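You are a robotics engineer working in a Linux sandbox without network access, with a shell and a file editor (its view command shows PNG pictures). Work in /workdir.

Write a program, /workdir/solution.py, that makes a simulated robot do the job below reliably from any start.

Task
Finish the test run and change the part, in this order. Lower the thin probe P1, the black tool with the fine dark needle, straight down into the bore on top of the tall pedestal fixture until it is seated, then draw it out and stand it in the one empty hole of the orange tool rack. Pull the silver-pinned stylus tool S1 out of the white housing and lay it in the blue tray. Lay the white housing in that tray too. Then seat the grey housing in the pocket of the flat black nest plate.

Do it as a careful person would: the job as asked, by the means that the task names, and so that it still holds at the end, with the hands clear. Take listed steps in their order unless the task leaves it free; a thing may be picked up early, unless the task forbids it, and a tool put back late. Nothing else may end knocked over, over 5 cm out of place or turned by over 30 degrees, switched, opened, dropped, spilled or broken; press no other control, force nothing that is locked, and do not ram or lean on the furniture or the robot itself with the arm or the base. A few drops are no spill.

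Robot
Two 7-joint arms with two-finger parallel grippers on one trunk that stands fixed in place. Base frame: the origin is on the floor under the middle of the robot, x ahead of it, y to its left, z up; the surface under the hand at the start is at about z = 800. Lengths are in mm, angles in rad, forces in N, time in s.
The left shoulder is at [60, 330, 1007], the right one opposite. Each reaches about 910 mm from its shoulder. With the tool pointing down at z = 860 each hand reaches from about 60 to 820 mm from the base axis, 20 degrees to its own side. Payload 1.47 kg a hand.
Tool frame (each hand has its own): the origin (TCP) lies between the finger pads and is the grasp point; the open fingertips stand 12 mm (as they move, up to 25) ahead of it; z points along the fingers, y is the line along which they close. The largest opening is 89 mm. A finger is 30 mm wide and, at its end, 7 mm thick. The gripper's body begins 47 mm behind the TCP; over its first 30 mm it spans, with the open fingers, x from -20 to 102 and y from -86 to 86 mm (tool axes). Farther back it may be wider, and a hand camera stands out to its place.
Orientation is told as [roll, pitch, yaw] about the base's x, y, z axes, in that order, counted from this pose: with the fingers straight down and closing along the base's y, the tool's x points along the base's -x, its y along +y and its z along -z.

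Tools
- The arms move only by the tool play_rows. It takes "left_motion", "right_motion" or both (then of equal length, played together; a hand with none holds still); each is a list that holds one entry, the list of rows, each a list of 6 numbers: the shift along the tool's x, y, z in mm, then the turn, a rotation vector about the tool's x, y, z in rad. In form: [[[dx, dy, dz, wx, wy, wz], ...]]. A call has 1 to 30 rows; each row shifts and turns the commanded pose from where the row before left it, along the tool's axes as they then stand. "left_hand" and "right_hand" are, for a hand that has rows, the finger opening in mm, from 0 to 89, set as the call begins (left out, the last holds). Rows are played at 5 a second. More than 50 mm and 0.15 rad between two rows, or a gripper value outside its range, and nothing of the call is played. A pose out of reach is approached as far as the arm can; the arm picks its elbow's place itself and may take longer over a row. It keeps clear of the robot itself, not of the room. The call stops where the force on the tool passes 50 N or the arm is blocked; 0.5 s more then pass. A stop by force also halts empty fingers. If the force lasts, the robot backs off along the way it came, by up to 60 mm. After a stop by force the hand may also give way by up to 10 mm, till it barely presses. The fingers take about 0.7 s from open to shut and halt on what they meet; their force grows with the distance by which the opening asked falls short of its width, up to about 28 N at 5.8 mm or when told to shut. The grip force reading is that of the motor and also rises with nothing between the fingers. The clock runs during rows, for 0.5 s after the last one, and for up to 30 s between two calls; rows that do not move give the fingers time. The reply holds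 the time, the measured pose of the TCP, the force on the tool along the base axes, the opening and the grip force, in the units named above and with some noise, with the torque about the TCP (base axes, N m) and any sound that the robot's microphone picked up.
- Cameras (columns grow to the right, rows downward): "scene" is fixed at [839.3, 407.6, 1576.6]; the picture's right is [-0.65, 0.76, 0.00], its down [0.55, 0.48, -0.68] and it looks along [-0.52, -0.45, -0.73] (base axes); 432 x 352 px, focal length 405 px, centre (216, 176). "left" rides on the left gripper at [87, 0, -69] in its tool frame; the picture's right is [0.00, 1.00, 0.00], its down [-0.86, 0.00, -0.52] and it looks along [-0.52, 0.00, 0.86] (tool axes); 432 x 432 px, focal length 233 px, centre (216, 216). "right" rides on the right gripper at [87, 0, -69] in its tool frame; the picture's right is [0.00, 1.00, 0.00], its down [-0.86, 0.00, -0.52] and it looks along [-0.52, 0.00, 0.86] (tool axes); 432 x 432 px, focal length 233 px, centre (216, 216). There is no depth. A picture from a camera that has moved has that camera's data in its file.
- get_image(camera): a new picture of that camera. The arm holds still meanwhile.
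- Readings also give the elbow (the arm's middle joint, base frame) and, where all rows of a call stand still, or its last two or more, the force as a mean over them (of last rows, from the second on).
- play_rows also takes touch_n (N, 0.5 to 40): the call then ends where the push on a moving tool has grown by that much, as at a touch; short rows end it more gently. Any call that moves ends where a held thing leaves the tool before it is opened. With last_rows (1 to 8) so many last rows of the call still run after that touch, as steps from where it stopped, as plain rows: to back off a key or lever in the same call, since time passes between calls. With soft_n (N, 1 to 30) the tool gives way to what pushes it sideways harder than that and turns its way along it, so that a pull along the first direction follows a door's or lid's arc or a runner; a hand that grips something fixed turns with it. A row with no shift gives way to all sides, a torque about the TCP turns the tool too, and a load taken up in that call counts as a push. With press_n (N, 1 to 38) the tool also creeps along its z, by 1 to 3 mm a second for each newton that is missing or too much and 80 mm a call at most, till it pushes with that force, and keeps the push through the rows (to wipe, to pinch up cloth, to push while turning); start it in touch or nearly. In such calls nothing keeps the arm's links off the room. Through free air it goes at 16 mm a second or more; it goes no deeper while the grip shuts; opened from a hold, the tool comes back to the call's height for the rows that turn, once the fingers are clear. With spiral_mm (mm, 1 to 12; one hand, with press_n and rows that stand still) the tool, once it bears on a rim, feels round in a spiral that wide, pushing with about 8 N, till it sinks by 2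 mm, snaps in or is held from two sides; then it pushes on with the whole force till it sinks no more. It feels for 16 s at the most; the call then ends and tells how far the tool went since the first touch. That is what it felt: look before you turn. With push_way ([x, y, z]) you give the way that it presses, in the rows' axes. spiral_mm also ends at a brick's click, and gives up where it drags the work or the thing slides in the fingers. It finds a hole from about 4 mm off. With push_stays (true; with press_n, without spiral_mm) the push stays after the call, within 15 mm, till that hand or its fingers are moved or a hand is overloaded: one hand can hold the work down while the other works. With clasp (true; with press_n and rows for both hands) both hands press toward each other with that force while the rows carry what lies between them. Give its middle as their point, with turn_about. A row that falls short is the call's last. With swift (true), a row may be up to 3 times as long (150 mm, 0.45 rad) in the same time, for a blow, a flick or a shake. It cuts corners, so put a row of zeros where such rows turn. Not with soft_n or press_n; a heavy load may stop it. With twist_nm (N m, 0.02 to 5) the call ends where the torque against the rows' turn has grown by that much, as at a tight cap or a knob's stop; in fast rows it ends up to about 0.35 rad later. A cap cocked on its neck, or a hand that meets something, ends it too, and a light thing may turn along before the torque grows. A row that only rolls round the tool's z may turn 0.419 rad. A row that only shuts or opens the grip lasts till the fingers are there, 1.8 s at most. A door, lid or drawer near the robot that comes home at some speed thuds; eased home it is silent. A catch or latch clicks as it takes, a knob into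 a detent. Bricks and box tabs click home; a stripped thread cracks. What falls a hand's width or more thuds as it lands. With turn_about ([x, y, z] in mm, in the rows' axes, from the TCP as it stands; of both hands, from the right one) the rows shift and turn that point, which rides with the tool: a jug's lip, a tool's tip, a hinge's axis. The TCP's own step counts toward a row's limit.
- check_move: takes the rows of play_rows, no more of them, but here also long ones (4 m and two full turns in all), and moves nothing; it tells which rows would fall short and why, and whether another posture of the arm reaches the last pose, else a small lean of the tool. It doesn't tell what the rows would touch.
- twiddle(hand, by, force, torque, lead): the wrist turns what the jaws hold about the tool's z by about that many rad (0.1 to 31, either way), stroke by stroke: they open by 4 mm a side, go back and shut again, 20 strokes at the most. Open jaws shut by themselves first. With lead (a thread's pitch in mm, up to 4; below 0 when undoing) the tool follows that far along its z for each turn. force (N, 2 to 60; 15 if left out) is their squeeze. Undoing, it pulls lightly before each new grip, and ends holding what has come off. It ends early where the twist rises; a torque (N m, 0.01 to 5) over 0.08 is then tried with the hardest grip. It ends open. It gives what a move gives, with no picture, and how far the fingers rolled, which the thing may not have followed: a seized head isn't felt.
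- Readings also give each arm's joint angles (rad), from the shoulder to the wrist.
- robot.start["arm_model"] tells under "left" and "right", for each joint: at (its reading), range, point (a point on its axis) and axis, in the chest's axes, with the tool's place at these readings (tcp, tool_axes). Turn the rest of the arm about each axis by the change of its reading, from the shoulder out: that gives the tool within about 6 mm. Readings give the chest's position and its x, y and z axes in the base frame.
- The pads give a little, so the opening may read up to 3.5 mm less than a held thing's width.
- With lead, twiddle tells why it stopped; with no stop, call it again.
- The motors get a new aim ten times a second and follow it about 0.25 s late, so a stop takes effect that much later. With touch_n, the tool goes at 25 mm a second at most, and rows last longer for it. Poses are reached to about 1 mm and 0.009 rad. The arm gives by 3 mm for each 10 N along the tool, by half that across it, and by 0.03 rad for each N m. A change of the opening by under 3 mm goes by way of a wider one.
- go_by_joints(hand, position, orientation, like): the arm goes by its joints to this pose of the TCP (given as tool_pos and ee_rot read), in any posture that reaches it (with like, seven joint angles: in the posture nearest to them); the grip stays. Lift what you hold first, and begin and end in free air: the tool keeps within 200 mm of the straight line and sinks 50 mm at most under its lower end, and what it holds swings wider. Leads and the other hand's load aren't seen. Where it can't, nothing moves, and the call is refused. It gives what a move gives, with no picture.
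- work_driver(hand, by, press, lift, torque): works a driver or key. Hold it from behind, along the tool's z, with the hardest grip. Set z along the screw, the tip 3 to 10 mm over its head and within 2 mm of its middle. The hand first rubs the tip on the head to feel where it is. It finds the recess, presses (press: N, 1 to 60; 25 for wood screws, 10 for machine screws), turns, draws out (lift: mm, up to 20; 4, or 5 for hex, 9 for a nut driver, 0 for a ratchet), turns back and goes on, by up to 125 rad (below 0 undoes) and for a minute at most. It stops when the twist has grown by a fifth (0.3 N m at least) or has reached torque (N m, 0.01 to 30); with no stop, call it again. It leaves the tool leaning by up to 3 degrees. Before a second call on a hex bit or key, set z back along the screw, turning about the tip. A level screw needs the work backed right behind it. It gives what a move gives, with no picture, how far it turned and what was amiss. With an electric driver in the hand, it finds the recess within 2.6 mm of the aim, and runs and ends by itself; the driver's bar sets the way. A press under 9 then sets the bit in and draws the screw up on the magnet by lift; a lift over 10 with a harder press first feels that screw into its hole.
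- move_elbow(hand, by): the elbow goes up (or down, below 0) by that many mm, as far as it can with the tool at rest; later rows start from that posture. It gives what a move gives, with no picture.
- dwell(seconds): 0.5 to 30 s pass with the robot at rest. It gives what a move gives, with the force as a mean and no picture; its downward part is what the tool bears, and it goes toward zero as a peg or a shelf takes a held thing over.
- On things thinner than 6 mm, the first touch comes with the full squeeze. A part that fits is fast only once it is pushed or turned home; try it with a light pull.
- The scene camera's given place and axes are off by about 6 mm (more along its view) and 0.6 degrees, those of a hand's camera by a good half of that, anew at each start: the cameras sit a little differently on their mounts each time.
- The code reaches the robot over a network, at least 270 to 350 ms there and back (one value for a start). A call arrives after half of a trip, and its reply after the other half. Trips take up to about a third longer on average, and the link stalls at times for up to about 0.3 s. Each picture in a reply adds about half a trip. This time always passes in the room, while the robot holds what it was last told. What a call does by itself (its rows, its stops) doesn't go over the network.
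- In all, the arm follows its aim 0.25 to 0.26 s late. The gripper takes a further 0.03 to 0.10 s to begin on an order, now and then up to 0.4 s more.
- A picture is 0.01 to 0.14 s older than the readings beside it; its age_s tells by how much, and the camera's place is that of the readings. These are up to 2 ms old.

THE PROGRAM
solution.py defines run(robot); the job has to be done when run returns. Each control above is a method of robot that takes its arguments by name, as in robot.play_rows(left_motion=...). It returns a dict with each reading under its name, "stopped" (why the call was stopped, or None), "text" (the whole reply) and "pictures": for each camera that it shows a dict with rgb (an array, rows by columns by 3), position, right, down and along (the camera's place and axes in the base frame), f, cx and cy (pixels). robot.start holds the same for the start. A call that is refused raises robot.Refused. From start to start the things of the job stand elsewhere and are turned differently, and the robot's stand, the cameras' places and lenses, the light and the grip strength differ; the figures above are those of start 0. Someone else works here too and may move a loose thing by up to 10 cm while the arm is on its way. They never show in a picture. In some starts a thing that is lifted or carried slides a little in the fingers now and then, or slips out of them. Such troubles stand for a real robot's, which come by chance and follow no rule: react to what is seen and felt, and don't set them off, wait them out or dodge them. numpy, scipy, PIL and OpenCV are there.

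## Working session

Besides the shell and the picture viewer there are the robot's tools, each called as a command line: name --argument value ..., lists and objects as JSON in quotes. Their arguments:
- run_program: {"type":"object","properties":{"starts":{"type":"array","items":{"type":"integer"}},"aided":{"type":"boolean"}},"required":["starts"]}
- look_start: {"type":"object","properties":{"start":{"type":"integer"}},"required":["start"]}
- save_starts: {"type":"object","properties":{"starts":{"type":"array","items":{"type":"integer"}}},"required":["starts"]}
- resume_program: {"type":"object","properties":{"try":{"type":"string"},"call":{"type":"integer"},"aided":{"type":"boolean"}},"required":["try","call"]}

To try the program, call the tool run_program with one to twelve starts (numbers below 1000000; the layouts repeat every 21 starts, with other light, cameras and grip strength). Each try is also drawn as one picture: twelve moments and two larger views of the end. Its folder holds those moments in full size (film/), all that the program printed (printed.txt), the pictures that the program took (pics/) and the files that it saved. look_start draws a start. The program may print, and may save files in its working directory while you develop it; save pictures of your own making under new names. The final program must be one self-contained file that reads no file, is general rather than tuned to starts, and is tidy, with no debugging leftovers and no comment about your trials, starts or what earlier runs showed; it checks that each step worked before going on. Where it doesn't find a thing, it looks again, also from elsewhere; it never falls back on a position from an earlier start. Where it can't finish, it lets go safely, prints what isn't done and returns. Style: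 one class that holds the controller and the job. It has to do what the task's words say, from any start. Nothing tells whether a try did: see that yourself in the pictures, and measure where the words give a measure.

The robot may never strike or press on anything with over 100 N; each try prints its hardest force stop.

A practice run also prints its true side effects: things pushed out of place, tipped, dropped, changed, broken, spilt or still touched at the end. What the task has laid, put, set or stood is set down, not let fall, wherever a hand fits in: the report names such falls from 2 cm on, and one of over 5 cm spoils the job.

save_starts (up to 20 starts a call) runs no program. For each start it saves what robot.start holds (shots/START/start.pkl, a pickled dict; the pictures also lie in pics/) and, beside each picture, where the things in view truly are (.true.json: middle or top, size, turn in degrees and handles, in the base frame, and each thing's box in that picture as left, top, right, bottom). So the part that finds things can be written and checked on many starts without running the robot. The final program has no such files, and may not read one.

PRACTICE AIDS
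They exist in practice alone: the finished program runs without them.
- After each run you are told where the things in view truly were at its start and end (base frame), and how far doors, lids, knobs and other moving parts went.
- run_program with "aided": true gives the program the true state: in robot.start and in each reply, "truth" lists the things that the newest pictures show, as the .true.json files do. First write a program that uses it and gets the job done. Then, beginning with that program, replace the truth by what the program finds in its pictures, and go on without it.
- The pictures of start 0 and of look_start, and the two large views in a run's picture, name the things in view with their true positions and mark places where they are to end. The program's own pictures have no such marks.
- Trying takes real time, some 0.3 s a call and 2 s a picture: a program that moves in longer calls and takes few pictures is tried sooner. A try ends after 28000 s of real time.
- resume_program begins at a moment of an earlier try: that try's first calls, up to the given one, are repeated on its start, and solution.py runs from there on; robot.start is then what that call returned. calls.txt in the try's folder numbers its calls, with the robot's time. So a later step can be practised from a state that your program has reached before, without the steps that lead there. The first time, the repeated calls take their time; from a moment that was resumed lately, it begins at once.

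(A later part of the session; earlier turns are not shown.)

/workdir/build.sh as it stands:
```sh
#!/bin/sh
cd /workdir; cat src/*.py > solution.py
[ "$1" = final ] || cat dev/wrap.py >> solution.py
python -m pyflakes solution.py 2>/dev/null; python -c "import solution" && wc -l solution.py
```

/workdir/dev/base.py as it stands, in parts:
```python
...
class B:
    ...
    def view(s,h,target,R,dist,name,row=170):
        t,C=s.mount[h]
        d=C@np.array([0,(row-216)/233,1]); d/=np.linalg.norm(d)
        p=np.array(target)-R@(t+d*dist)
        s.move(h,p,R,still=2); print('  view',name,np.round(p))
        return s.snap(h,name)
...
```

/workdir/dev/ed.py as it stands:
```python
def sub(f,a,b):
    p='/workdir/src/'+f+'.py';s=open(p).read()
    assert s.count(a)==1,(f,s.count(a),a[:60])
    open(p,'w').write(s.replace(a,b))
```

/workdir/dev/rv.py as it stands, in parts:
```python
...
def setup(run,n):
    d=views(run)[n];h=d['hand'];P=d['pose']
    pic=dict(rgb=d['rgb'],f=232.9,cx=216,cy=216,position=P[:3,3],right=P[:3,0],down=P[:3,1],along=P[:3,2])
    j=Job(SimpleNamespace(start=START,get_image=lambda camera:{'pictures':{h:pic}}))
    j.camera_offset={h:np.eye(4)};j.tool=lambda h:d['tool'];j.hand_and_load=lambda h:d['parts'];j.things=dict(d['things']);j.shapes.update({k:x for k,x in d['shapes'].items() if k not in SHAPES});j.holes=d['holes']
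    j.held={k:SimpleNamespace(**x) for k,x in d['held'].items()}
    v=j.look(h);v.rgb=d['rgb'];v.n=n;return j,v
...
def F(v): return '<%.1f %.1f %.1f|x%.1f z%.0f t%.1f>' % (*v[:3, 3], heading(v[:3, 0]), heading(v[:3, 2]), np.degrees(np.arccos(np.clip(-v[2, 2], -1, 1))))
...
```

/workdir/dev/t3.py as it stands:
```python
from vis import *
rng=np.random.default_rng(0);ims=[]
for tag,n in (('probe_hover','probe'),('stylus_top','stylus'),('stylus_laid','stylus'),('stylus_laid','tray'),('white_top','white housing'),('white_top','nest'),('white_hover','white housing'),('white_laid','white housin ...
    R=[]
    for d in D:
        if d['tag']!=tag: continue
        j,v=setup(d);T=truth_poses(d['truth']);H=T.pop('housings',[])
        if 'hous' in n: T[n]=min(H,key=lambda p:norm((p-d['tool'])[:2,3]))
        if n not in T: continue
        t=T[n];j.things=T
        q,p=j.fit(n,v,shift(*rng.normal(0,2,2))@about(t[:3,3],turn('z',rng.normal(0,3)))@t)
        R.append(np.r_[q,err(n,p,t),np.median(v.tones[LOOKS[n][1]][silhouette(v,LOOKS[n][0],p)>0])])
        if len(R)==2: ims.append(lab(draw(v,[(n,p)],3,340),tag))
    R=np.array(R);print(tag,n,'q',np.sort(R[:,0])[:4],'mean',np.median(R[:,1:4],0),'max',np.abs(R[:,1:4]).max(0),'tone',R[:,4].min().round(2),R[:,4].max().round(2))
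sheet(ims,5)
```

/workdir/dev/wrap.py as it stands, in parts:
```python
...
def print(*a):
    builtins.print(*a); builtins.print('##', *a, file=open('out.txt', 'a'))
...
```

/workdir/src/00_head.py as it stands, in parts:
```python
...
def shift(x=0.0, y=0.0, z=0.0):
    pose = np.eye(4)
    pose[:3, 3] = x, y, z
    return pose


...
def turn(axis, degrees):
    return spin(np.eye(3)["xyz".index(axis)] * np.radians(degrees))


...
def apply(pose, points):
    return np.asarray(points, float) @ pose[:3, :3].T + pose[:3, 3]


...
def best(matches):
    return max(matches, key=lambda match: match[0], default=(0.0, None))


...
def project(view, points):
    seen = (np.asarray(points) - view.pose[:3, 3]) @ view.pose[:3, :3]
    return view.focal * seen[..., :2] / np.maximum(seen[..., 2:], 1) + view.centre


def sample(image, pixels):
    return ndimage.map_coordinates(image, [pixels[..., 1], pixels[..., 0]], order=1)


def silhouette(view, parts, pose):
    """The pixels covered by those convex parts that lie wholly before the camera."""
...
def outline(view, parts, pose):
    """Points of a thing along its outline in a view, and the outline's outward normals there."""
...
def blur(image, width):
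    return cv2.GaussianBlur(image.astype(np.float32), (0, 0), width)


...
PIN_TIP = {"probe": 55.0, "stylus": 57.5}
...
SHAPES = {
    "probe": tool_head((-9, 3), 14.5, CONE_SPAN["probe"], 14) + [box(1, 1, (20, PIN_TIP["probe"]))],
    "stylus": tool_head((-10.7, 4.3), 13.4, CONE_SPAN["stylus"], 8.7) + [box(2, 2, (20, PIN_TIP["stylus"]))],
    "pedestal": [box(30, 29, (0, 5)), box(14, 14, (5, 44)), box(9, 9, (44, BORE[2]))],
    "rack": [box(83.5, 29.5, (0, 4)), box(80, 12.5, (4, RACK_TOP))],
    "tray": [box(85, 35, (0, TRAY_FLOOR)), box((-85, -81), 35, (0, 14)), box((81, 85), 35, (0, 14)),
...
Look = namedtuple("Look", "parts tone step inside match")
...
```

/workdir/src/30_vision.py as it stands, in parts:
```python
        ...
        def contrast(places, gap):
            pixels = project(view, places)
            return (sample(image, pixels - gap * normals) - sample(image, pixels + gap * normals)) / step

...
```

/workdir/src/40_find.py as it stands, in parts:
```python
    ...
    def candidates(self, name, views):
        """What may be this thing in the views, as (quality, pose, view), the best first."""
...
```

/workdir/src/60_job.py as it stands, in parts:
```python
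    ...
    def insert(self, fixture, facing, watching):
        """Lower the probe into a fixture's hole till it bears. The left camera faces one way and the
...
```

View /workdir/dev/v.png

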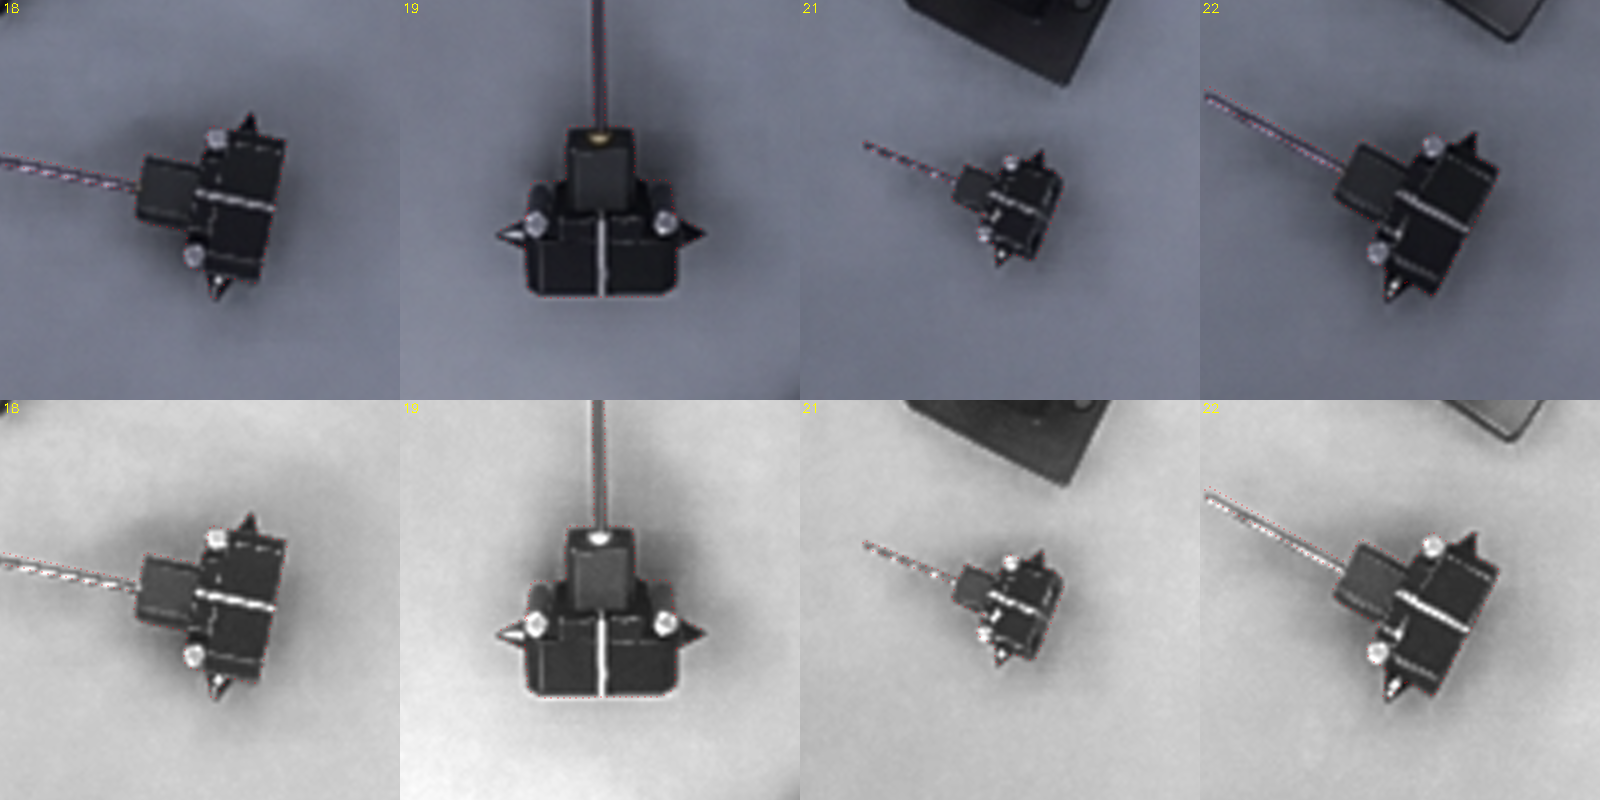

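```bash
cd /workdir && python - <<'EOF'
import sys;sys.path.insert(0,'dev')
from ed import sub
sub('30_vision','''            if name == "stylus" and abs(pose[2, 2]) < 0.5:
                light_pin, outward = outline(view, SHAPES[name][-1:], pose)
                points, normals = np.vstack([points, light_pin]), np.vstack([normals, -outward])
''','')
sub('30_vision','''.astype(float)
            if name == "stylus":
                shape -= silhouette(above, SHAPES[name][-1:], turn("z", yaw) @ rest)
''','\n')
sub('30_vision','''        return np.clip(contrast(apply(pose, points), 1.3), 0, 1).mean() * seen.mean() ** 0.25, pose
''','''        quality = np.clip(contrast(apply(pose, points), 1.3), 0, 1).mean() * seen.mean() ** 0.25
        if name in PIN_TIP and pose[2, 2] > -0.5:
            pin, pose = self.pin(view, pose) if pose[2, 2] < 0.5 else (0.6, pose)
            quality *= 0.65 + 0.35 * pin
        return quality, pose

    def pin(self, view, pose):
        """Turn a lying tool to its pin, which may be dark or shine. Gives (quality, pose)."""
        def strength(trial):
            left, *core, right = sample(image, project(view, apply(trial, lines)))
            return np.clip((np.abs(core - (left + right) / 2).max(0) - np.abs(left - right) / 2) / 0.1, 0, 1).mean()

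        image = blur(view.tones["light"], 0.6)
        lines = [[(0, y, z) for z in range(25, 53)] for y in (-4.5, -0.8, 0, 0.8, 4.5)]
        return best((strength(pose @ turn("x", yaw)) - abs(yaw) / 100, pose @ turn("x", yaw)) for yaw in range(-6, 7))
''')
sub('30_vision','''        top, which = np.max(scores, axis=0), np.argmax(scores, axis=0)
        peaks = sorted(zip(*np.nonzero((top == ndimage.maximum_filter(top, 15)) & (top > 1))), key=top.item)
        return [shift(x[peak], y[peak]) @ turn("z", yaws[which[peak]]) @ rest for peak in peaks[-4:]]
''','''        scores = np.dstack(scores)
        tops = (scores == ndimage.maximum_filter(scores, (15, 15, 13), mode="wrap")) & (scores > 1)
        peaks = sorted(zip(*np.nonzero(tops)), key=scores.item)[-9:]
        return [shift(x[peak[:2]], y[peak[:2]]) @ turn("z", yaws[peak[2]]) @ rest for peak in peaks]
''')
sub('00_head','Look(SHAPES["probe"], "black", 0.2, 0.35, 0.68)','Look(SHAPES["probe"][:-1], "black", 0.17, 0.35, 0.68)')
sub('00_head','"black", 0.17, 0.35, 0.7)','"black", 0.17, 0.35, 0.68)')
EOF
cd dev; cat > t8.py <<'EOF'
from rv import *
ims=[]
for run,name,ns in (('017_start0','stylus',range(41,49)),('017_start3','stylus',(31,)),('022_start4','probe',(0,1,2,3,17,18,19,21,22,25,26,27,28,29,30))):
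  for n in ns:
    j,v=setup(run,n)
    if n<4: j.things,j.shapes=setup(run,17)[0].things,setup(run,17)[0].shapes
    j.things.pop(name,None)
    if run<'02':j.things['key fixture']=shift(700+(50 if run[-1]=='3' else 0),284,800)@turn('z',90)
    t=time.time();c=j.candidates(name,[v]);print(n,'%.1f'%(time.time()-t),*['%.2f %s'%(q,F(p)) for q,p,_ in c[:3]])
EOF
python t8.py; python t3.py | head -3; python t4.py; grep -h "stands_in(probe\|insert ->\|sink\|move_by\|click" ../runs/022_start[012]/out.txt | cut -c1-150
```

```text
41 1.0 0.78 <400.1 -242.1 813.5|x90.7 z91 t90.0> 0.54 <399.4 -236.0 814.2|x15.8 z0 t180.0> 0.54 <399.4 -236.0 814.2|x-164.2 z0 t180.0>
42 0.9 0.90 <400.6 -242.4 813.5|x92.1 z92 t90.0> 0.64 <397.7 -237.3 813.5|x-32.3 z-32 t90.0> 0.53 <401.8 -237.9 813.5|x-149.3 z-147 t90.0>
43 1.0 0.83 <400.1 -242.4 813.5|x90.8 z91 t90.0> 0.52 <417.2 -252.3 814.2|x92.3 z0 t180.0> 0.52 <417.2 -252.3 814.2|x-87.7 z0 t180.0>
44 1.0 0.77 <400.0 -242.7 813.5|x91.5 z91 t90.0> 0.52 <397.7 -237.6 813.5|x-31.1 z-34 t90.0>
45 0.9 0.78 <397.4 -243.1 813.5|x85.4 z91 t90.0> 0.51 <158.5 -523.0 810.7|x1.2 z0 t180.0> 0.51 <158.5 -523.0 810.7|x-178.8 z0 t180.0>
46 0.8 0.88 <398.9 -241.9 813.5|x88.5 z88 t90.0> 0.61 <396.3 -239.1 813.5|x-27.0 z-29 t90.0> 0.59 <401.8 -238.2 813.5|x-149.6 z-150 t90.0>
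47 1.0 0.63 <403.8 -238.2 814.2|x-9.2 z0 t180.0> 0.63 <403.8 -238.2 814.2|x170.8 z0 t180.0> 0.61 <403.9 -238.3 813.5|x-152.2 z-147 t90.0>
48 0.7
31 1.0 0.82 <451.5 -243.2 813.5|x90.5 z91 t90.0> 0.58 <468.2 -251.1 814.2|x90.1 z0 t180.0> 0.58 <468.2 -251.1 814.2|x-89.9 z0 t180.0>
0 1.0
1 1.1 0.81 <602.7 -53.8 810.0|x107.9 z106 t90.0> 0.69 <602.4 -47.9 809.0|x30.3 z0 t180.0> 0.69 <602.4 -47.9 809.0|x-149.7 z0 t180.0>
2 0.8
3 1.0 0.64 <604.7 -59.6 809.0|x104.7 z0 t180.0> 0.64 <604.7 -59.6 809.0|x-75.3 z0 t180.0> 0.53 <604.9 -53.5 810.0|x-137.4 z-137 t90.0>
17 1.0 0.78 <603.5 -55.7 810.0|x107.3 z106 t90.0> 0.55 <606.0 -58.2 809.0|x-93.1 z0 t180.0> 0.53 <601.0 -53.5 810.0|x-7.9 z-8 t90.0>
18 1.1 0.79 <603.2 -55.2 810.0|x106.3 z106 t90.0> 0.58 <603.1 -49.5 809.0|x20.0 z0 t180.0> 0.58 <603.1 -49.5 809.0|x-160.0 z0 t180.0>
19 1.0
21 1.0 0.80 <574.7 4.9 810.0|x95.5 z96 t90.0> 0.59 <574.8 0.7 809.0|x112.0 z0 t180.0> 0.59 <574.8 0.7 809.0|x-68.0 z0 t180.0>
22 1.1 0.77 <574.8 5.4 810.0|x94.8 z95 t90.0> 0.55 <574.6 10.6 809.0|x16.5 z0 t180.0> 0.55 <574.6 10.6 809.0|x-163.5 z0 t180.0>
25 1.0 0.89 <574.2 4.3 810.0|x93.0 z93 t90.0> 0.68 <573.5 2.6 809.0|x108.4 z0 t180.0> 0.68 <573.5 2.6 809.0|x-71.6 z0 t180.0>
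26 0.9 0.92 <574.6 4.1 810.0|x87.6 z93 t90.0> 0.81 <573.3 8.2 809.0|x156.5 z0 t180.0> 0.81 <573.3 8.2 809.0|x-23.5 z0 t180.0>
27 1.0 0.89 <575.2 6.5 810.0|x94.5 z94 t90.0> 0.68 <575.2 6.2 809.0|x94.9 z0 t180.0> 0.68 <575.2 6.2 809.0|x-85.1 z0 t180.0>
28 1.1 0.80 <574.5 6.0 810.0|x95.0 z95 t90.0> 0.54 <574.3 10.3 809.0|x18.3 z0 t180.0> 0.54 <574.3 10.3 809.0|x-161.7 z0 t180.0>
29 1.1 0.75 <574.7 5.6 810.0|x95.4 z95 t90.0> 0.55 <571.9 5.7 809.0|x95.7 z0 t180.0> 0.55 <571.9 5.7 809.0|x-84.3 z0 t180.0>
30 1.1 0.75 <574.6 5.8 810.0|x95.0 z95 t90.0> 0.57 <574.4 10.5 809.0|x16.7 z0 t180.0> 0.57 <574.4 10.5 809.0|x-163.3 z0 t180.0>
probe_hover probe q [0.78 0.89 0.89 0.9 ] mean [-0.34  0.35  0.05] max [0.47 0.75 1.96] tone 0.63 0.73
stylus_top stylus q [0. 0. 0. 0.] mean [-1.1  -0.13  1.18] max [2.99 2.92 5.88] tone 0.45 0.63
stylus_laid stylus q [0.75 0.75 0.79 0.81] mean [-0.22  2.6  -0.07] max [0.52 3.31 2.46] tone 0.69 0.73
key fixture 
 true [0.89 0.89 0.91 0.96 0.87 0.97 0.93 0.96 0.92 0.92 0.95 0.88] 
 false [0.61 0.65 0.74 0.65 0.62 0.69 0.6  0.62 0.6  0.66 0.67 0.61] 
 per view [0.92 0.   0.86 0.  ]
probe 
 true [0.81 0.88 0.89 0.9  0.94 0.89 0.79 0.81 0.93 0.86 0.81 0.89] 
 false [0.57 0.59 0.61 0.61 0.63 0.61 0.59 0.59 0.58 0.6  0.63 0.6 ] 
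 per view [0.   0.   0.33 0.86]
    125 sink -> True err [ 1.8 -0.2  2.1] F [-0.5, -0.6, 0.5] low 804.08
   190 sink -> True err [ 0.3 -0.1  1.3] F [0.4, -0.2, -0.4] low 883.33
   206 sink -> False err [  0.3   0.1 -33.1] F [-0.3, -0.2, 3.4] low 848.93
  206 insert -> 33.06 click True
   240 sink -> True err [0.2 0.4 4.4] F [-0.2, 0.1, 0.4] low 844.32
   259 sink -> False err [ -1.   -0.8 -34.3] F [0.1, -1.3, 1.8] low 805.63
  259 insert -> 34.34 click True
  264 stands_in(probe rack [view27 view28]) -> True 0.82 <398.2 253.1 860.0|x44.9 z-135 t0.0>
   287 sink -> True err [-0.7 -0.6  0.3] F [0.7, -0.2, -0.6] low 824.47
   313 sink -> False err [-0.  -0.9  1. ] F [0.3, -0.3, 0.3] low 801.63
   348 sink -> True err [-0.4  0.6 -0.9] F [-0.1, 0.3, -0.4] low 813.53
   376 sink -> False err [-0.5 -0.2  6.7] F [0.2, -0.4, 1.2] low 810.05
   418 sink -> True err [ 0.7  1.3 -0.3] F [0.6, 0.2, 0.4] low 807.20
   444 sink -> False err [-0.7  0.5  1.3] F [0.5, -0.6, -0.2] low 808.16
   471 sink -> False err [-0.1 -0.6  0.2] F [0.3, 0.7, 0.3] low 819.81
    127 sink -> True err [ 0.2 -0.6  2.2] F [1.2, -0.6, 0.4] low 804.20
   215 sink -> True err [-0.1  0.1  3.5] F [-0.2, 0.1, 0.3] low 885.51
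   233 sink -> False err [  0.2  -0.5 -31.9] F [-0.3, 0.1, 1.9] low 850.11
  233 insert -> 31.86 click True
   265 sink -> True err [-0.7 -0.4  3.3] F [-0.5, 0.7, -0.4] low 843.23
   282 sink -> False err [  0.7   0.3 -33.8] F [-0.2, 0.4, 1.4] low 806.13
  282 insert -> 33.85 click True
  288 stands_in(probe rack [view27 view28]) -> True 0.82 <451.9 253.9 860.0|x43.1 z-137 t0.0>
   313 sink -> True err [-0.5 -0.6  1. ] F [0.3, 0.0, 0.3] low 824.96
   341 sink -> False err [-0.8 -0.3  0.2] F [-1.3, -0.1, 1.3] low 800.76
   374 sink -> True err [-0.   0.6  2.1] F [-0.4, 0.8, 0.4] low 816.57
   401 sink -> False err [0.4 0.  0.5] F [0.6, -0.8, 0.5] low 803.86
   442 sink -> True err [ 0.7 -0.2  2.4] F [0.0, -0.2, 0.3] low 810.10
   468 sink -> False err [-1.1  0.1 11.9] F [0.6, -0.7, 1.5] low 818.66
   495 sink -> False err [0.7 0.5 0. ] F [1.0, 1.0, 0.7] low 819.59
    124 sink -> True err [-0.5  0.   0.9] F [-0.5, 1.0, 0.4] low 802.91
    198 sink -> True err [0.2 0.  3.4] F [0.5, -0.6, 0.3] low 805.39
     225 sink -> False err [-0.7 -0.3 -1.9] F [0.2, 0.4, 1.5] low 800.03
    251 sink -> True err [ 0.1 -0.1  1.9] F [-1.1, 1.5, -0.3] low 803.90
   310 sink -> True err [ 0.1 -0.2  2.6] F [-0.2, 0.1, -1.0] low 884.56
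   326 sink -> False err [ -0.4   0.1 -32.8] F [-0.9, 0.3, 2.7] low 849.17
  326 insert -> 32.83 click True
   355 sink -> True err [-0.9  0.7  2.6] F [0.0, 0.5, -0.4] low 842.60
   371 sink -> False err [ -0.1   0.1 -34.9] F [-0.2, 0.1, 0.6] low 805.10
  371 insert -> 34.90 click True
  376 stands_in(probe rack [view35 view36]) -> True 0.86 <450.6 303.6 860.0|x44.9 z-135 t0.0>
   398 sink -> True err [-0.7 -0.1  1.8] F [-0.1, -0.5, -0.3] low 825.74
   425 sink -> False err [-0.3 -0.1  0.5] F [0.2, 0.1, 0.3] low 800.86
   455 sink -> True err [0.1 1.3 0.4] F [0.3, 0.2, 0.5] low 814.80
   479 sink -> False err [-0.3 -0.2  7.9] F [-0.2, -0.1, 1.5] low 811.21
   519 sink -> True err [0.2 0.7 2.9] F [-0.1, 0.4, -0.3] low 810.45
   543 sink -> False err [0.6 0.3 6.1] F [1.0, 1.0, 0.7] low 812.96
   569 sink -> False err [ 0.4 -0.8 -0.1] F [-0.9, 0.2, -0.6] low 819.54
```

```bash
cd /workdir; sed -n '/seat_grey/,$p' runs/022_start1/out.txt | cut -c1-170; awk '$2>440 && $2<472' runs/022_start1/calls.txt | tr '\n' ';'; sed -n '/hand_over/,/sight_needle/p' runs/022_start1/out.txt | cut -c1-170 | head -24;  cd dev; python rv.py 022_start1:37,38,39 022_start2:46
```

```text
 424 seat_grey_housing()
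  424 pick(grey housing)
   432 confirm(grey housing view37) -> True 0.97 <349.8 183.6 800.0|x-147.6 z0 t180.0>
   442 sink -> True err [ 0.7 -0.2  2.4] F [0.0, -0.2, 0.3] low 810.10
   447 settle -> True err [-0.7  0.2  0.6] 0.3 F [0.7, -0.7, -0.1]
   449 close_on(grey housing right <350.5 181.3 825.6|x122.1 z121 t8.1>) -> None w 61.7 f 28.4 G <-1.3 0.0 25.7|x-90.0 z0 t8.1>
  451 pick -> right 
  451 put(right nest)
   459 confirm(nest view38) -> True 0.99 <734.1 -76.4 800.0|x89.4 z0 t180.0>
     468 line -> False err [-1.3  0.2  1.8] 0.5 F [0.6, -0.7, 1.5]
   468 sink -> False err [-1.1  0.1 11.9] F [0.6, -0.7, 1.5] low 818.66
  471 press_home()
   475 swing(right <762.3 -65.8 922.0|x-159.4 z21 t14.0>) -> False 
   482 confirm(grey housing view39) -> True 0.97 <732.1 -77.1 807.0|x88.9 z-1 t180.0>
     495 line -> False err [0.7 0.2 3.2] 0.0 F [1.0, 1.0, 0.7]
   495 sink -> False err [0.7 0.5 0. ] F [1.0, 1.0, 0.7] low 819.59
  499 confirm(grey housing view40) -> True 0.97 <732.8 -76.8 807.0|x89.2 z-0 t180.0>
## The job is done.
 real 397 cpu 17 views 41
247 441.7 s play_rows;248 443.0 s play_rows;249 444.1 s play_rows;250 445.2 s play_rows;251 446.4 s play_rows;252 447.4 s play_rows;253 449.3 s play_rows;254 451.0 s play_rows;255 452.9 s play_rows;256 453.4 s check_move;257 457.9 s play_rows;258 459.1 s play_rows;259 459.5 s get_image;260 461.4 s play_rows;261 463.3 s play_rows;262 465.6 s play_rows;263 467.7 s play_rows;264 469.1 s play_rows;265 471.2 s play_rows;   135 hand_over()
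    152 settle -> True err [-0.5  0.5 -0.6] 0.2 F [0.5, 0.3, 0.3]
    155 line -> False err [-0.4  7.9  3.8] 0.6 F [1.1, 1.1, 0.3]
    ! close_on the probe is not in the left hand
   ! hand_over the probe is not in the left hand
  ! insert the probe is not in the left hand
 ! test_run the probe is not in the left hand
## While seating probe P1 in the pedestal's bore: the probe is not in the left hand
 160 test_run()
  160 insert(pedestal 15 95)
   160 hand_over()
    176 settle -> True err [-0.8 -0.3 -0.1] 0.1 F [0.9, -0.9, 0.0]
    181 settle -> True err [-0.1  0.1  0.5] 0.5 F [0.2, 3.8, -1.7]
    182 close_on(probe left <539.6 34.9 935.9|x10.5 z-84 t55.7>) -> None w 20.4 f 27.6 G <-0.1 0.0 18.2|x90.0 z0 t168.3>
   200 confirm(pedestal view17) -> True 0.61 <697.5 93.1 800.0|x0.6 z0 t180.0>
   206 sight_needle(pedestal [697.5  93.1 882. ]) -> [696.3  91.1 882. ] G <1.2 0.1 19.0|x90.3 z9 t169.3> tip [-1.   2.4 30.6]
```

View /workdir/dev/v.png

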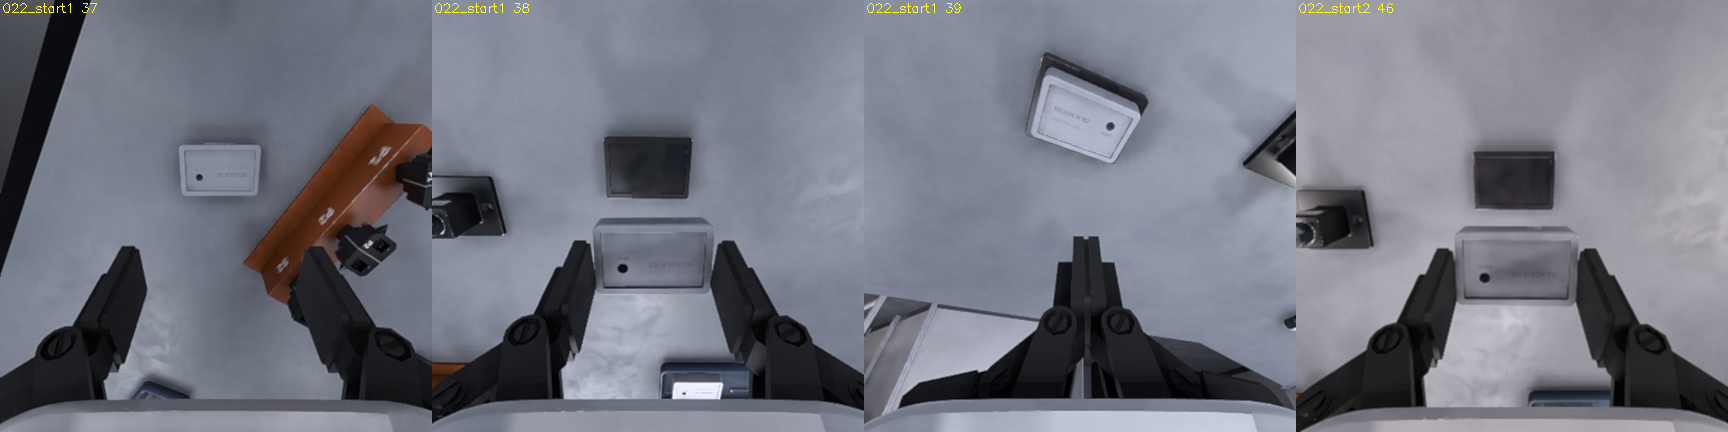

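```bash
cd /workdir; sed -i 's/key=scores.item)\[-9:\]/key=scores.item)[-14:]/' src/30_vision.py; ./build.sh
```

```text
1155 solution.py
```

run_program --starts '[4,5,6,7,8,9,10,17]'

```text
start 4: the program ran to its end; ended at 508 s after 274 calls; force stops 0; side effects: none; picture: runs/023_start4/film.png
truly, at the start (base frame, mm): thin probe tool middle [597.0, -33.0, 810.0], turned -164.0 degrees; pedestal fixture bore top [647.0, 41.0, 850.0], turned -90.0 degrees; left tool rack hole top [400.0, 204.0, 804.0], turned -90.0 degrees; stylus tool middle [689.0, -144.0, 843.0], turned -84.0 degrees; blue parts tray top [400.0, -230.0, 803.0], turned -90.0 degrees; reader housing middle [684.0, -128.0, 814.0], turned -90.0 degrees; reader housing middle [261.0, 45.0, 807.0], turned -135.0 degrees; nest plate pocket top [684.0, -128.0, 807.0], turned -90.0 degrees; stylus tool middle [400.0, 96.0, 838.0], turned -90.0 degrees; thick probe tool middle [400.0, 149.0, 837.0], turned -90.0 degrees; tool rack middle [400.0, 150.0, 820.0], turned -90.0 degrees; parts tray middle [400.0, -230.0, 807.0], turned -90.0 degrees; pedestal fixture middle [647.0, 41.0, 841.0], turned -90.0 degrees; key tool middle [700.0, 244.0, 850.0], turned -90.0 degrees; nest plate middle [684.0, -128.0, 805.0], turned -90.0 degrees
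truly, at the end (base frame, mm): thin probe tool middle [400.0, 204.0, 837.0], turned -45.0 degrees; pedestal fixture bore top [646.0, 41.0, 850.0], turned -90.0 degrees; left tool rack hole top [400.0, 204.0, 804.0], turned -90.0 degrees; stylus tool middle [401.0, -271.0, 814.0], turned -180.0 degrees; blue parts tray top [400.0, -230.0, 803.0], turned -90.0 degrees; reader housing middle [402.0, -193.0, 811.0], turned 90.0 degrees; reader housing middle [685.0, -128.0, 814.0], turned 90.0 degrees; nest plate pocket top [684.0, -128.0, 807.0], turned -90.0 degrees; memory card middle [268.0, -640.0, 820.0], turned -90.0 degrees; parts tray middle [400.0, -230.0, 807.0], turned -90.0 degrees; memory card middle [240.0, -640.0, 820.0], turned -90.0 degrees; memory card middle [212.0, -640.0, 820.0], turned -90.0 degrees; card stand middle [240.0, -640.0, 807.0], turned -90.0 degrees; thick probe tool middle [400.0, 149.0, 837.0], turned -90.0 degrees; hex peg middle [410.0, 715.0, 834.0], turned -90.0 degrees; tool rack middle [400.0, 150.0, 820.0], turned -90.0 degrees
truly, parts that move: slotted core turns from 0 (shut) to 90 (open) degrees: 0 at the start, 0 to 0 on the way, 0 at the end
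The job is done.

start 5: the program ran to its end; ended at 568 s after 312 calls; force stops 0; side effects: none; picture: runs/023_start5/film.png
truly, at the start (base frame, mm): thin probe tool middle [647.0, -33.0, 810.0], turned -164.0 degrees; pedestal fixture bore top [697.0, 41.0, 850.0], turned -90.0 degrees; left tool rack hole top [450.0, 204.0, 804.0], turned -90.0 degrees; stylus tool middle [739.0, -144.0, 843.0], turned -84.0 degrees; blue parts tray top [450.0, -230.0, 803.0], turned -90.0 degrees; reader housing middle [734.0, -128.0, 814.0], turned -90.0 degrees; reader housing middle [259.0, -182.0, 807.0], turned 9.0 degrees; nest plate pocket top [734.0, -128.0, 807.0], turned -90.0 degrees; stylus tool middle [450.0, 96.0, 838.0], turned -90.0 degrees; thick probe tool middle [450.0, 149.0, 837.0], turned -90.0 degrees; tool rack middle [450.0, 150.0, 820.0], turned -90.0 degrees; parts tray middle [450.0, -230.0, 807.0], turned -90.0 degrees; pedestal fixture middle [697.0, 41.0, 841.0], turned -90.0 degrees
truly, at the end (base frame, mm): thin probe tool middle [450.0, 205.0, 837.0], turned -45.0 degrees; pedestal fixture bore top [697.0, 42.0, 850.0], turned -90.0 degrees; left tool rack hole top [450.0, 204.0, 804.0], turned -90.0 degrees; stylus tool middle [452.0, -271.0, 814.0], turned 179.0 degrees; blue parts tray top [450.0, -230.0, 803.0], turned -90.0 degrees; reader housing middle [450.0, -192.0, 811.0], turned 90.0 degrees; reader housing middle [735.0, -126.0, 814.0], turned 89.0 degrees; nest plate pocket top [735.0, -127.0, 807.0], turned -90.0 degrees; memory card middle [318.0, -640.0, 820.0], turned -90.0 degrees; memory card middle [290.0, -640.0, 820.0], turned -90.0 degrees; memory card middle [262.0, -640.0,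 820.0], turned -90.0 degrees; card stand middle [290.0, -640.0, 807.0], turned -90.0 degrees; parts tray middle [450.0, -230.0, 807.0], turned -90.0 degrees; thick probe tool middle [450.0, 149.0, 837.0], turned -90.0 degrees; hex peg middle [460.0, 715.0, 834.0], turned -90.0 degrees; tool rack middle [450.0, 150.0, 820.0], turned -90.0 degrees
truly, parts that move: slotted core turns from 0 (shut) to 90 (open) degrees: 0 at the start, 0 to 0 on the way, 0 at the end
While seating probe P1 in the pedestal's bore: the probe is not in the right hand
The job is done.

start 6: the program ran to its end; ended at 488 s after 271 calls; force stops 0; side effects: none; picture: runs/023_start6/film.png
truly, at the start (base frame, mm): thin probe tool middle [597.0, 17.0, 810.0], turned -164.0 degrees; pedestal fixture bore top [647.0, 91.0, 850.0], turned -90.0 degrees; left tool rack hole top [400.0, 254.0, 804.0], turned -90.0 degrees; stylus tool middle [689.0, -94.0, 843.0], turned -84.0 degrees; blue parts tray top [400.0, -180.0, 803.0], turned -90.0 degrees; reader housing middle [684.0, -77.0, 814.0], turned -90.0 degrees; reader housing middle [265.0, 218.0, 807.0], turned 46.0 degrees; nest plate pocket top [684.0, -77.0, 807.0], turned -90.0 degrees; thick probe tool middle [400.0, 199.0, 837.0], turned -90.0 degrees; stylus tool middle [400.0, 146.0, 838.0], turned -90.0 degrees; tool rack middle [400.0, 200.0, 820.0], turned -90.0 degrees; key tool middle [700.0, 294.0, 850.0], turned -90.0 degrees; pedestal fixture middle [647.0, 91.0, 841.0], turned -90.0 degrees; rotary fixture middle [700.0, 284.0, 820.0], turned -90.0 degrees; parts tray middle [400.0, -180.0, 807.0], turned -90.0 degrees
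truly, at the end (base frame, mm): thin probe tool middle [401.0, 254.0, 837.0], turned -45.0 degrees; pedestal fixture bore top [646.0, 91.0, 850.0], turned -90.0 degrees; left tool rack hole top [400.0, 254.0, 804.0], turned -90.0 degrees; stylus tool middle [401.0, -223.0, 814.0], turned -178.0 degrees; blue parts tray top [401.0, -180.0, 803.0], turned -90.0 degrees; reader housing middle [401.0, -143.0, 811.0], turned 90.0 degrees; reader housing middle [680.0, -78.0, 814.0], turned 90.0 degrees; nest plate pocket top [681.0, -78.0, 807.0], turned -90.0 degrees; memory card middle [268.0, -590.0, 820.0], turned -90.0 degrees; memory card middle [240.0, -590.0, 820.0], turned -90.0 degrees; thick probe tool middle [400.0, 199.0, 837.0], turned -90.0 degrees; memory card middle [212.0, -590.0, 820.0], turned -90.0 degrees; card stand middle [240.0, -590.0, 807.0], turned -90.0 degrees; tool rack middle [400.0, 200.0, 820.0], turned -90.0 degrees; stylus tool middle [400.0, 146.0, 838.0], turned -90.0 degrees; first block dowel pin middle [290.0, -700.0, 825.0], slid to 0.0 (shut 0.0, open 12.0)
truly, parts that move: slotted core turns from 0 (shut) to 90 (open) degrees: 0 at the start, 0 to 0 on the way, 0 at the end; scale power key slides from 0 (shut) to 1 (open) mm: -0 at the start, -0 to -0 on the way, -0 at the end; first block dowel pin slides from 0 (shut) to 12 (open) mm: 0 at the start, 0 to 0 on the way, 0 at the end
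The job is done.

start 7: the program ran to its end; ended at 332 s after 190 calls; force stops 0; side effects: probe is still touched; picture: runs/023_start7/film.png
truly, at the start (base frame, mm): thin probe tool middle [597.0, -33.0, 810.0], turned -164.0 degrees; pedestal fixture bore top [647.0, 41.0, 850.0], turned -90.0 degrees; left tool rack hole top [400.0, 204.0, 804.0], turned -90.0 degrees; stylus tool middle [689.0, -144.0, 843.0], turned -84.0 degrees; blue parts tray top [400.0, -230.0, 803.0], turned -90.0 degrees; reader housing middle [684.0, -128.0, 814.0], turned -90.0 degrees; reader housing middle [219.0, 82.0, 807.0], turned 7.0 degrees; nest plate pocket top [684.0, -128.0, 807.0], turned -90.0 degrees; stylus tool middle [400.0, 96.0, 838.0], turned -90.0 degrees; thick probe tool middle [400.0, 149.0, 837.0], turned -90.0 degrees; tool rack middle [400.0, 150.0, 820.0], turned -90.0 degrees; parts tray middle [400.0, -230.0, 807.0], turned -90.0 degrees; pedestal fixture middle [647.0, 41.0, 841.0], turned -90.0 degrees
truly, at the end (base frame, mm): thin probe tool middle [326.0, 430.0, 1063.0], turned 90.0 degrees; pedestal fixture bore top [647.0, 41.0, 850.0], turned -90.0 degrees; left tool rack hole top [400.0, 204.0, 804.0], turned -90.0 degrees; stylus tool middle [689.0, -144.0, 843.0], turned -84.0 degrees; blue parts tray top [400.0, -230.0, 803.0], turned -90.0 degrees; reader housing middle [684.0, -128.0, 814.0], turned -90.0 degrees; reader housing middle [219.0, 82.0, 807.0], turned 7.0 degrees; nest plate pocket top [684.0, -128.0, 807.0], turned -90.0 degrees; memory card middle [268.0, -640.0, 820.0], turned -90.0 degrees; parts tray middle [400.0, -230.0, 807.0], turned -90.0 degrees; memory card middle [240.0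, -640.0, 820.0], turned -90.0 degrees; memory card middle [212.0, -640.0, 820.0], turned -90.0 degrees; card stand middle [240.0, -640.0, 807.0], turned -90.0 degrees; thick probe tool middle [400.0, 149.0, 837.0], turned -90.0 degrees; tool rack middle [400.0, 150.0, 820.0], turned -90.0 degrees; stylus tool middle [400.0, 96.0, 838.0], turned -90.0 degrees
truly, parts that move: slotted core turns from 0 (shut) to 90 (open) degrees: 0 at the start, 0 to 0 on the way, 0 at the end
While seating probe P1 in the pedestal's bore: something is in the way of the probe
While seating probe P1 in the pedestal's bore: the left arm finds no way
While seating probe P1 in the pedestal's bore: the left arm finds no way
While seating probe P1 in the pedestal's bore: something is in the way of the probe
While seating probe P1 in the pedestal's bore: the left arm finds no way
While seating probe P1 in the pedestal's bore: the left arm finds no way
While seating probe P1 in the pedestal's bore: something is in the way of the probe
While seating probe P1 in the pedestal's bore: the left arm finds no way
While seating probe P1 in the pedestal's bore: the left arm finds no way
While seating probe P1 in the pedestal's bore: something is in the way of the probe
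Not done: seating probe P1 in the pedestal's bore; standing P1 in the rack; laying stylus S1 in the tray; laying the white housing in the tray; seating the grey housing in the nest plate

start 8: the program ran to its end; ended at 1217 s after 602 calls; force stops 0; side effects: none; picture: runs/023_start8/film.png
truly, at the start (base frame, mm): thin probe tool middle [597.0, 67.0, 810.0], turned -164.0 degrees; pedestal fixture bore top [647.0, 141.0, 850.0], turned -90.0 degrees; left tool rack hole top [400.0, 304.0, 804.0], turned -90.0 degrees; stylus tool middle [689.0, -44.0, 843.0], turned -84.0 degrees; blue parts tray top [400.0, -130.0, 803.0], turned -90.0 degrees; reader housing middle [684.0, -28.0, 814.0], turned -90.0 degrees; reader housing middle [421.0, 61.0, 807.0], turned -154.0 degrees; nest plate pocket top [684.0, -28.0, 807.0], turned -90.0 degrees; stylus tool middle [400.0, 196.0, 838.0], turned -90.0 degrees; thick probe tool middle [400.0, 249.0, 837.0], turned -90.0 degrees; tool rack middle [400.0, 250.0, 820.0], turned -90.0 degrees; pedestal fixture middle [647.0, 141.0, 841.0], turned -90.0 degrees; parts tray middle [400.0, -130.0, 807.0], turned -90.0 degrees; key tool middle [700.0, 344.0, 850.0], turned -90.0 degrees; rotary fixture middle [700.0, 334.0, 820.0], turned -90.0 degrees; nest plate middle [684.0, -28.0, 805.0], turned -90.0 degrees
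truly, at the end (base frame, mm): pedestal fixture bore top [647.0, 141.0, 850.0], turned -90.0 degrees; left tool rack hole top [400.0, 304.0, 804.0], turned -90.0 degrees; stylus tool middle [689.0, -44.0, 843.0], turned -84.0 degrees; blue parts tray top [400.0, -130.0, 803.0], turned -90.0 degrees; reader housing middle [684.0, -28.0, 814.0], turned -90.0 degrees; reader housing middle [421.0, 61.0, 807.0], turned -154.0 degrees; nest plate pocket top [684.0, -28.0, 807.0], turned -90.0 degrees; memory card middle [268.0, -540.0, 820.0], turned -90.0 degrees; thick probe tool middle [400.0, 249.0, 837.0], turned -90.0 degrees; memory card middle [240.0, -540.0, 820.0], turned -90.0 degrees; memory card middle [212.0, -540.0, 820.0], turned -90.0 degrees; card stand middle [240.0, -540.0, 807.0], turned -90.0 degrees; tool rack middle [400.0, 250.0, 820.0], turned -90.0 degrees; stylus tool middle [400.0, 196.0, 838.0], turned -90.0 degrees; first block dowel pin middle [290.0, -650.0, 825.0], slid to 0.0 (shut 0.0, open 12.0); dowel block middle [290.0, -650.0, 812.0], turned -86.0 degrees
truly, parts that move: slotted core turns from 0 (shut) to 90 (open) degrees: 0 at the start, 0 to 0 on the way, 0 at the end; tester power key slides from 0 (shut) to 2 (open) mm: -0 at the start, -0 to -0 on the way, -0 at the end; tester anvil slides from 0 (shut) to 5 (open) mm: -0 at the start, -0 to -0 on the way, -0 at the end; first block dowel pin slides from 0 (shut) to 12 (open) mm: 0 at the start, 0 to 0 on the way, 0 at the end; second block dowel pin slides from 0 (shut) to 12 (open) mm: 0 at the start, 0 to 0 on the way, 0 at the end; clear key slides from 0 (shut) to 2 (open) mm: -0 at the start, -0 to -0 on the way, -0 at the end; third block dowel pin slides from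 0 (shut) to 12 (open) mm: 0 at the start, 0 to 0 on the way, 0 at the end
While seating probe P1 in the pedestal's bore: the probe slipped out of the fingers
While seating probe P1 in the pedestal's bore: the probe is not found
While seating probe P1 in the pedestal's bore: the probe is not found
While seating probe P1 in the pedestal's bore: the probe is not found
While seating probe P1 in the pedestal's bore: the probe is not found
While seating probe P1 in the pedestal's bore: the probe is not found
While seating probe P1 in the pedestal's bore: the probe is not found
While seating probe P1 in the pedestal's bore: the probe is not found
While seating probe P1 in the pedestal's bore: the probe is not found
While seating probe P1 in the pedestal's bore: the probe is not found
Not done: seating probe P1 in the pedestal's bore; standing P1 in the rack; laying stylus S1 in the tray; laying the white housing in the tray; seating the grey housing in the nest plate

start 9: the program ran to its end; ended at 1496 s after 778 calls; force stops 0; side effects: none; picture: runs/023_start9/film.png
truly, at the start (base frame, mm): thin probe tool middle [597.0, 17.0, 810.0], turned -164.0 degrees; pedestal fixture bore top [647.0, 91.0, 850.0], turned -90.0 degrees; left tool rack hole top [400.0, 254.0, 804.0], turned -90.0 degrees; stylus tool middle [689.0, -94.0, 843.0], turned -84.0 degrees; blue parts tray top [400.0, -180.0, 803.0], turned -90.0 degrees; reader housing middle [684.0, -77.0, 814.0], turned -90.0 degrees; reader housing middle [416.0, -22.0, 807.0], turned 88.0 degrees; nest plate pocket top [684.0, -77.0, 807.0], turned -90.0 degrees; stylus tool middle [400.0, 146.0, 838.0], turned -90.0 degrees; thick probe tool middle [400.0, 199.0, 837.0],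 turned -90.0 degrees; tool rack middle [400.0, 200.0, 820.0], turned -90.0 degrees; parts tray middle [400.0, -180.0, 807.0], turned -90.0 degrees; pedestal fixture middle [647.0, 91.0, 841.0], turned -90.0 degrees; key tool middle [700.0, 294.0, 850.0], turned -90.0 degrees
truly, at the end (base frame, mm): thin probe tool middle [653.0, -81.0, 810.0], turned -159.0 degrees; pedestal fixture bore top [647.0, 91.0, 850.0], turned -90.0 degrees; left tool rack hole top [400.0, 254.0, 804.0], turned -90.0 degrees; stylus tool middle [691.0, -95.0, 843.0], turned -87.0 degrees; blue parts tray top [400.0, -180.0, 803.0], turned -90.0 degrees; reader housing middle [687.0, -78.0, 814.0], turned -93.0 degrees; reader housing middle [416.0, -22.0, 807.0], turned 88.0 degrees; nest plate pocket top [686.0, -78.0, 807.0], turned -93.0 degrees; memory card middle [268.0, -590.0, 820.0], turned -90.0 degrees; memory card middle [240.0, -590.0, 820.0], turned -90.0 degrees; thick probe tool middle [400.0, 199.0, 837.0], turned -90.0 degrees; memory card middle [212.0, -590.0, 820.0], turned -90.0 degrees; card stand middle [240.0, -590.0, 807.0], turned -90.0 degrees; tool rack middle [400.0, 200.0, 820.0], turned -90.0 degrees; stylus tool middle [400.0, 146.0, 838.0], turned -90.0 degrees; first block dowel pin middle [290.0, -700.0, 825.0], slid to 0.0 (shut 0.0, open 12.0)
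truly, parts that move: slotted core turns from 0 (shut) to 90 (open) degrees: 0 at the start, 0 to 0 on the way, 0 at the end; tester power key slides from 0 (shut) to 2 (open) mm: -0 at the start, -0 to -0 on the way, -0 at the end; tester anvil slides from 0 (shut) to 5 (open) mm: -0 at the start, -0 to -0 on the way, -0 at the end; first block dowel pin slides from 0 (shut) to 12 (open) mm: 0 at the start, 0 to 0 on the way, 0 at the end
While seating probe P1 in the pedestal's bore: the probe slipped out of the fingers
While seating probe P1 in the pedestal's bore: the probe slipped out of the fingers
While seating probe P1 in the pedestal's bore: the probe is not found
While seating probe P1 in the pedestal's bore: the probe is not found
While seating probe P1 in the pedestal's bore: the probe is not found
While seating probe P1 in the pedestal's bore: the probe is not found
While seating probe P1 in the pedestal's bore: the probe is not found
While seating probe P1 in the pedestal's bore: the probe is not found
While seating probe P1 in the pedestal's bore: the probe is not found
While seating probe P1 in the pedestal's bore: the probe is not found
Not done: seating probe P1 in the pedestal's bore; standing P1 in the rack; laying stylus S1 in the tray; laying the white housing in the tray; seating the grey housing in the nest plate

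start 10: the program ran to its end; ended at 502 s after 275 calls; force stops 0; side effects: none; picture: runs/023_start10/film.png
truly, at the start (base frame, mm): thin probe tool middle [597.0, 17.0, 810.0], turned -164.0 degrees; pedestal fixture bore top [647.0, 91.0, 850.0], turned -90.0 degrees; left tool rack hole top [400.0, 254.0, 804.0], turned -90.0 degrees; stylus tool middle [689.0, -94.0, 843.0], turned -84.0 degrees; blue parts tray top [400.0, -180.0, 803.0], turned -90.0 degrees; reader housing middle [684.0, -78.0, 814.0], turned -90.0 degrees; reader housing middle [408.0, 48.0, 807.0], turned -83.0 degrees; nest plate pocket top [684.0, -78.0, 807.0], turned -90.0 degrees; stylus tool middle [400.0, 146.0, 838.0], turned -90.0 degrees; thick probe tool middle [400.0, 199.0, 837.0], turned -90.0 degrees; tool rack middle [400.0, 200.0, 820.0], turned -90.0 degrees; parts tray middle [400.0, -180.0, 807.0], turned -90.0 degrees; pedestal fixture middle [647.0, 91.0, 841.0], turned -90.0 degrees; key tool middle [700.0, 294.0, 850.0], turned -90.0 degrees
truly, at the end (base frame, mm): thin probe tool middle [400.0, 254.0, 837.0], turned -45.0 degrees; pedestal fixture bore top [646.0, 92.0, 850.0], turned -90.0 degrees; left tool rack hole top [399.0, 254.0, 804.0], turned -90.0 degrees; stylus tool middle [399.0, -221.0, 814.0], turned 179.0 degrees; blue parts tray top [400.0, -180.0, 803.0], turned -90.0 degrees; reader housing middle [400.0, -142.0, 811.0], turned 90.0 degrees; reader housing middle [685.0, -78.0, 814.0], turned 91.0 degrees; nest plate pocket top [685.0, -78.0, 807.0], turned -90.0 degrees; memory card middle [268.0, -590.0, 820.0], turned -90.0 degrees; memory card middle [240.0, -590.0, 820.0], turned -90.0 degrees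; thick probe tool middle [399.0, 199.0, 837.0], turned -90.0 degrees; memory card middle [212.0, -590.0, 820.0], turned -90.0 degrees; card stand middle [240.0, -590.0, 807.0], turned -90.0 degrees; tool rack middle [399.0, 200.0, 820.0], turned -90.0 degrees; stylus tool middle [400.0, 146.0, 838.0], turned -90.0 degrees; first block dowel pin middle [290.0, -700.0, 825.0], slid to 0.0 (shut 0.0, open 12.0)
truly, parts that move: slotted core turns from 0 (shut) to 90 (open) degrees: 0 at the start, 0 to 0 on the way, 0 at the end; first block dowel pin slides from 0 (shut) to 12 (open) mm: 0 at the start, 0 to 0 on the way, 0 at the end
The job is done.

start 17: the program ran to its end; ended at 537 s after 295 calls; force stops 0; side effects: none; picture: runs/023_start17/film.png
truly, at the start (base frame, mm): thin probe tool middle [597.0, 17.0, 810.0], turned -164.0 degrees; pedestal fixture bore top [647.0, 91.0, 850.0], turned -90.0 degrees; left tool rack hole top [400.0, 254.0, 804.0], turned -90.0 degrees; stylus tool middle [689.0, -94.0, 843.0], turned -84.0 degrees; blue parts tray top [400.0, -180.0, 803.0], turned -90.0 degrees; reader housing middle [684.0, -78.0, 814.0], turned -90.0 degrees; reader housing middle [207.0, 109.0, 807.0], turned -129.0 degrees; nest plate pocket top [684.0, -78.0, 807.0], turned -90.0 degrees; stylus tool middle [400.0, 146.0, 838.0], turned -90.0 degrees; thick probe tool middle [400.0, 199.0, 837.0], turned -90.0 degrees; tool rack middle [400.0, 200.0, 820.0], turned -90.0 degrees; parts tray middle [400.0, -180.0, 807.0], turned -90.0 degrees; pedestal fixture middle [647.0, 91.0, 841.0], turned -90.0 degrees; key tool middle [700.0, 294.0, 850.0], turned -90.0 degrees; nest plate middle [684.0, -78.0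, 805.0], turned -90.0 degrees
truly, at the end (base frame, mm): thin probe tool middle [400.0, 254.0, 837.0], turned -45.0 degrees; pedestal fixture bore top [647.0, 92.0, 850.0], turned -90.0 degrees; left tool rack hole top [400.0, 254.0, 804.0], turned -90.0 degrees; stylus tool middle [400.0, -212.0, 814.0], turned 180.0 degrees; blue parts tray top [400.0, -180.0, 803.0], turned -90.0 degrees; reader housing middle [400.0, -143.0, 811.0], turned 90.0 degrees; reader housing middle [681.0, -78.0, 814.0], turned 90.0 degrees; nest plate pocket top [682.0, -77.0, 807.0], turned -90.0 degrees; memory card middle [268.0, -590.0, 820.0], turned -90.0 degrees; memory card middle [240.0, -590.0, 820.0], turned -90.0 degrees; thick probe tool middle [400.0, 199.0, 837.0], turned -90.0 degrees; memory card middle [212.0, -590.0, 820.0], turned -90.0 degrees; card stand middle [240.0, -590.0, 807.0], turned -90.0 degrees; tool rack middle [400.0, 200.0, 820.0], turned -90.0 degrees; stylus tool middle [400.0, 146.0, 838.0], turned -90.0 degrees; first block dowel pin middle [290.0, -700.0, 825.0], slid to 0.0 (shut 0.0, open 12.0)
truly, parts that move: slotted core turns from 0 (shut) to 90 (open) degrees: 0 at the start, 0 to 0 on the way, 0 at the end; first block dowel pin slides from 0 (shut) to 12 (open) mm: 0 at the start, 0 to 0 on the way, 0 at the end
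While seating probe P1 in the pedestal's bore: the probe slipped out of the fingers
The job is done.
```

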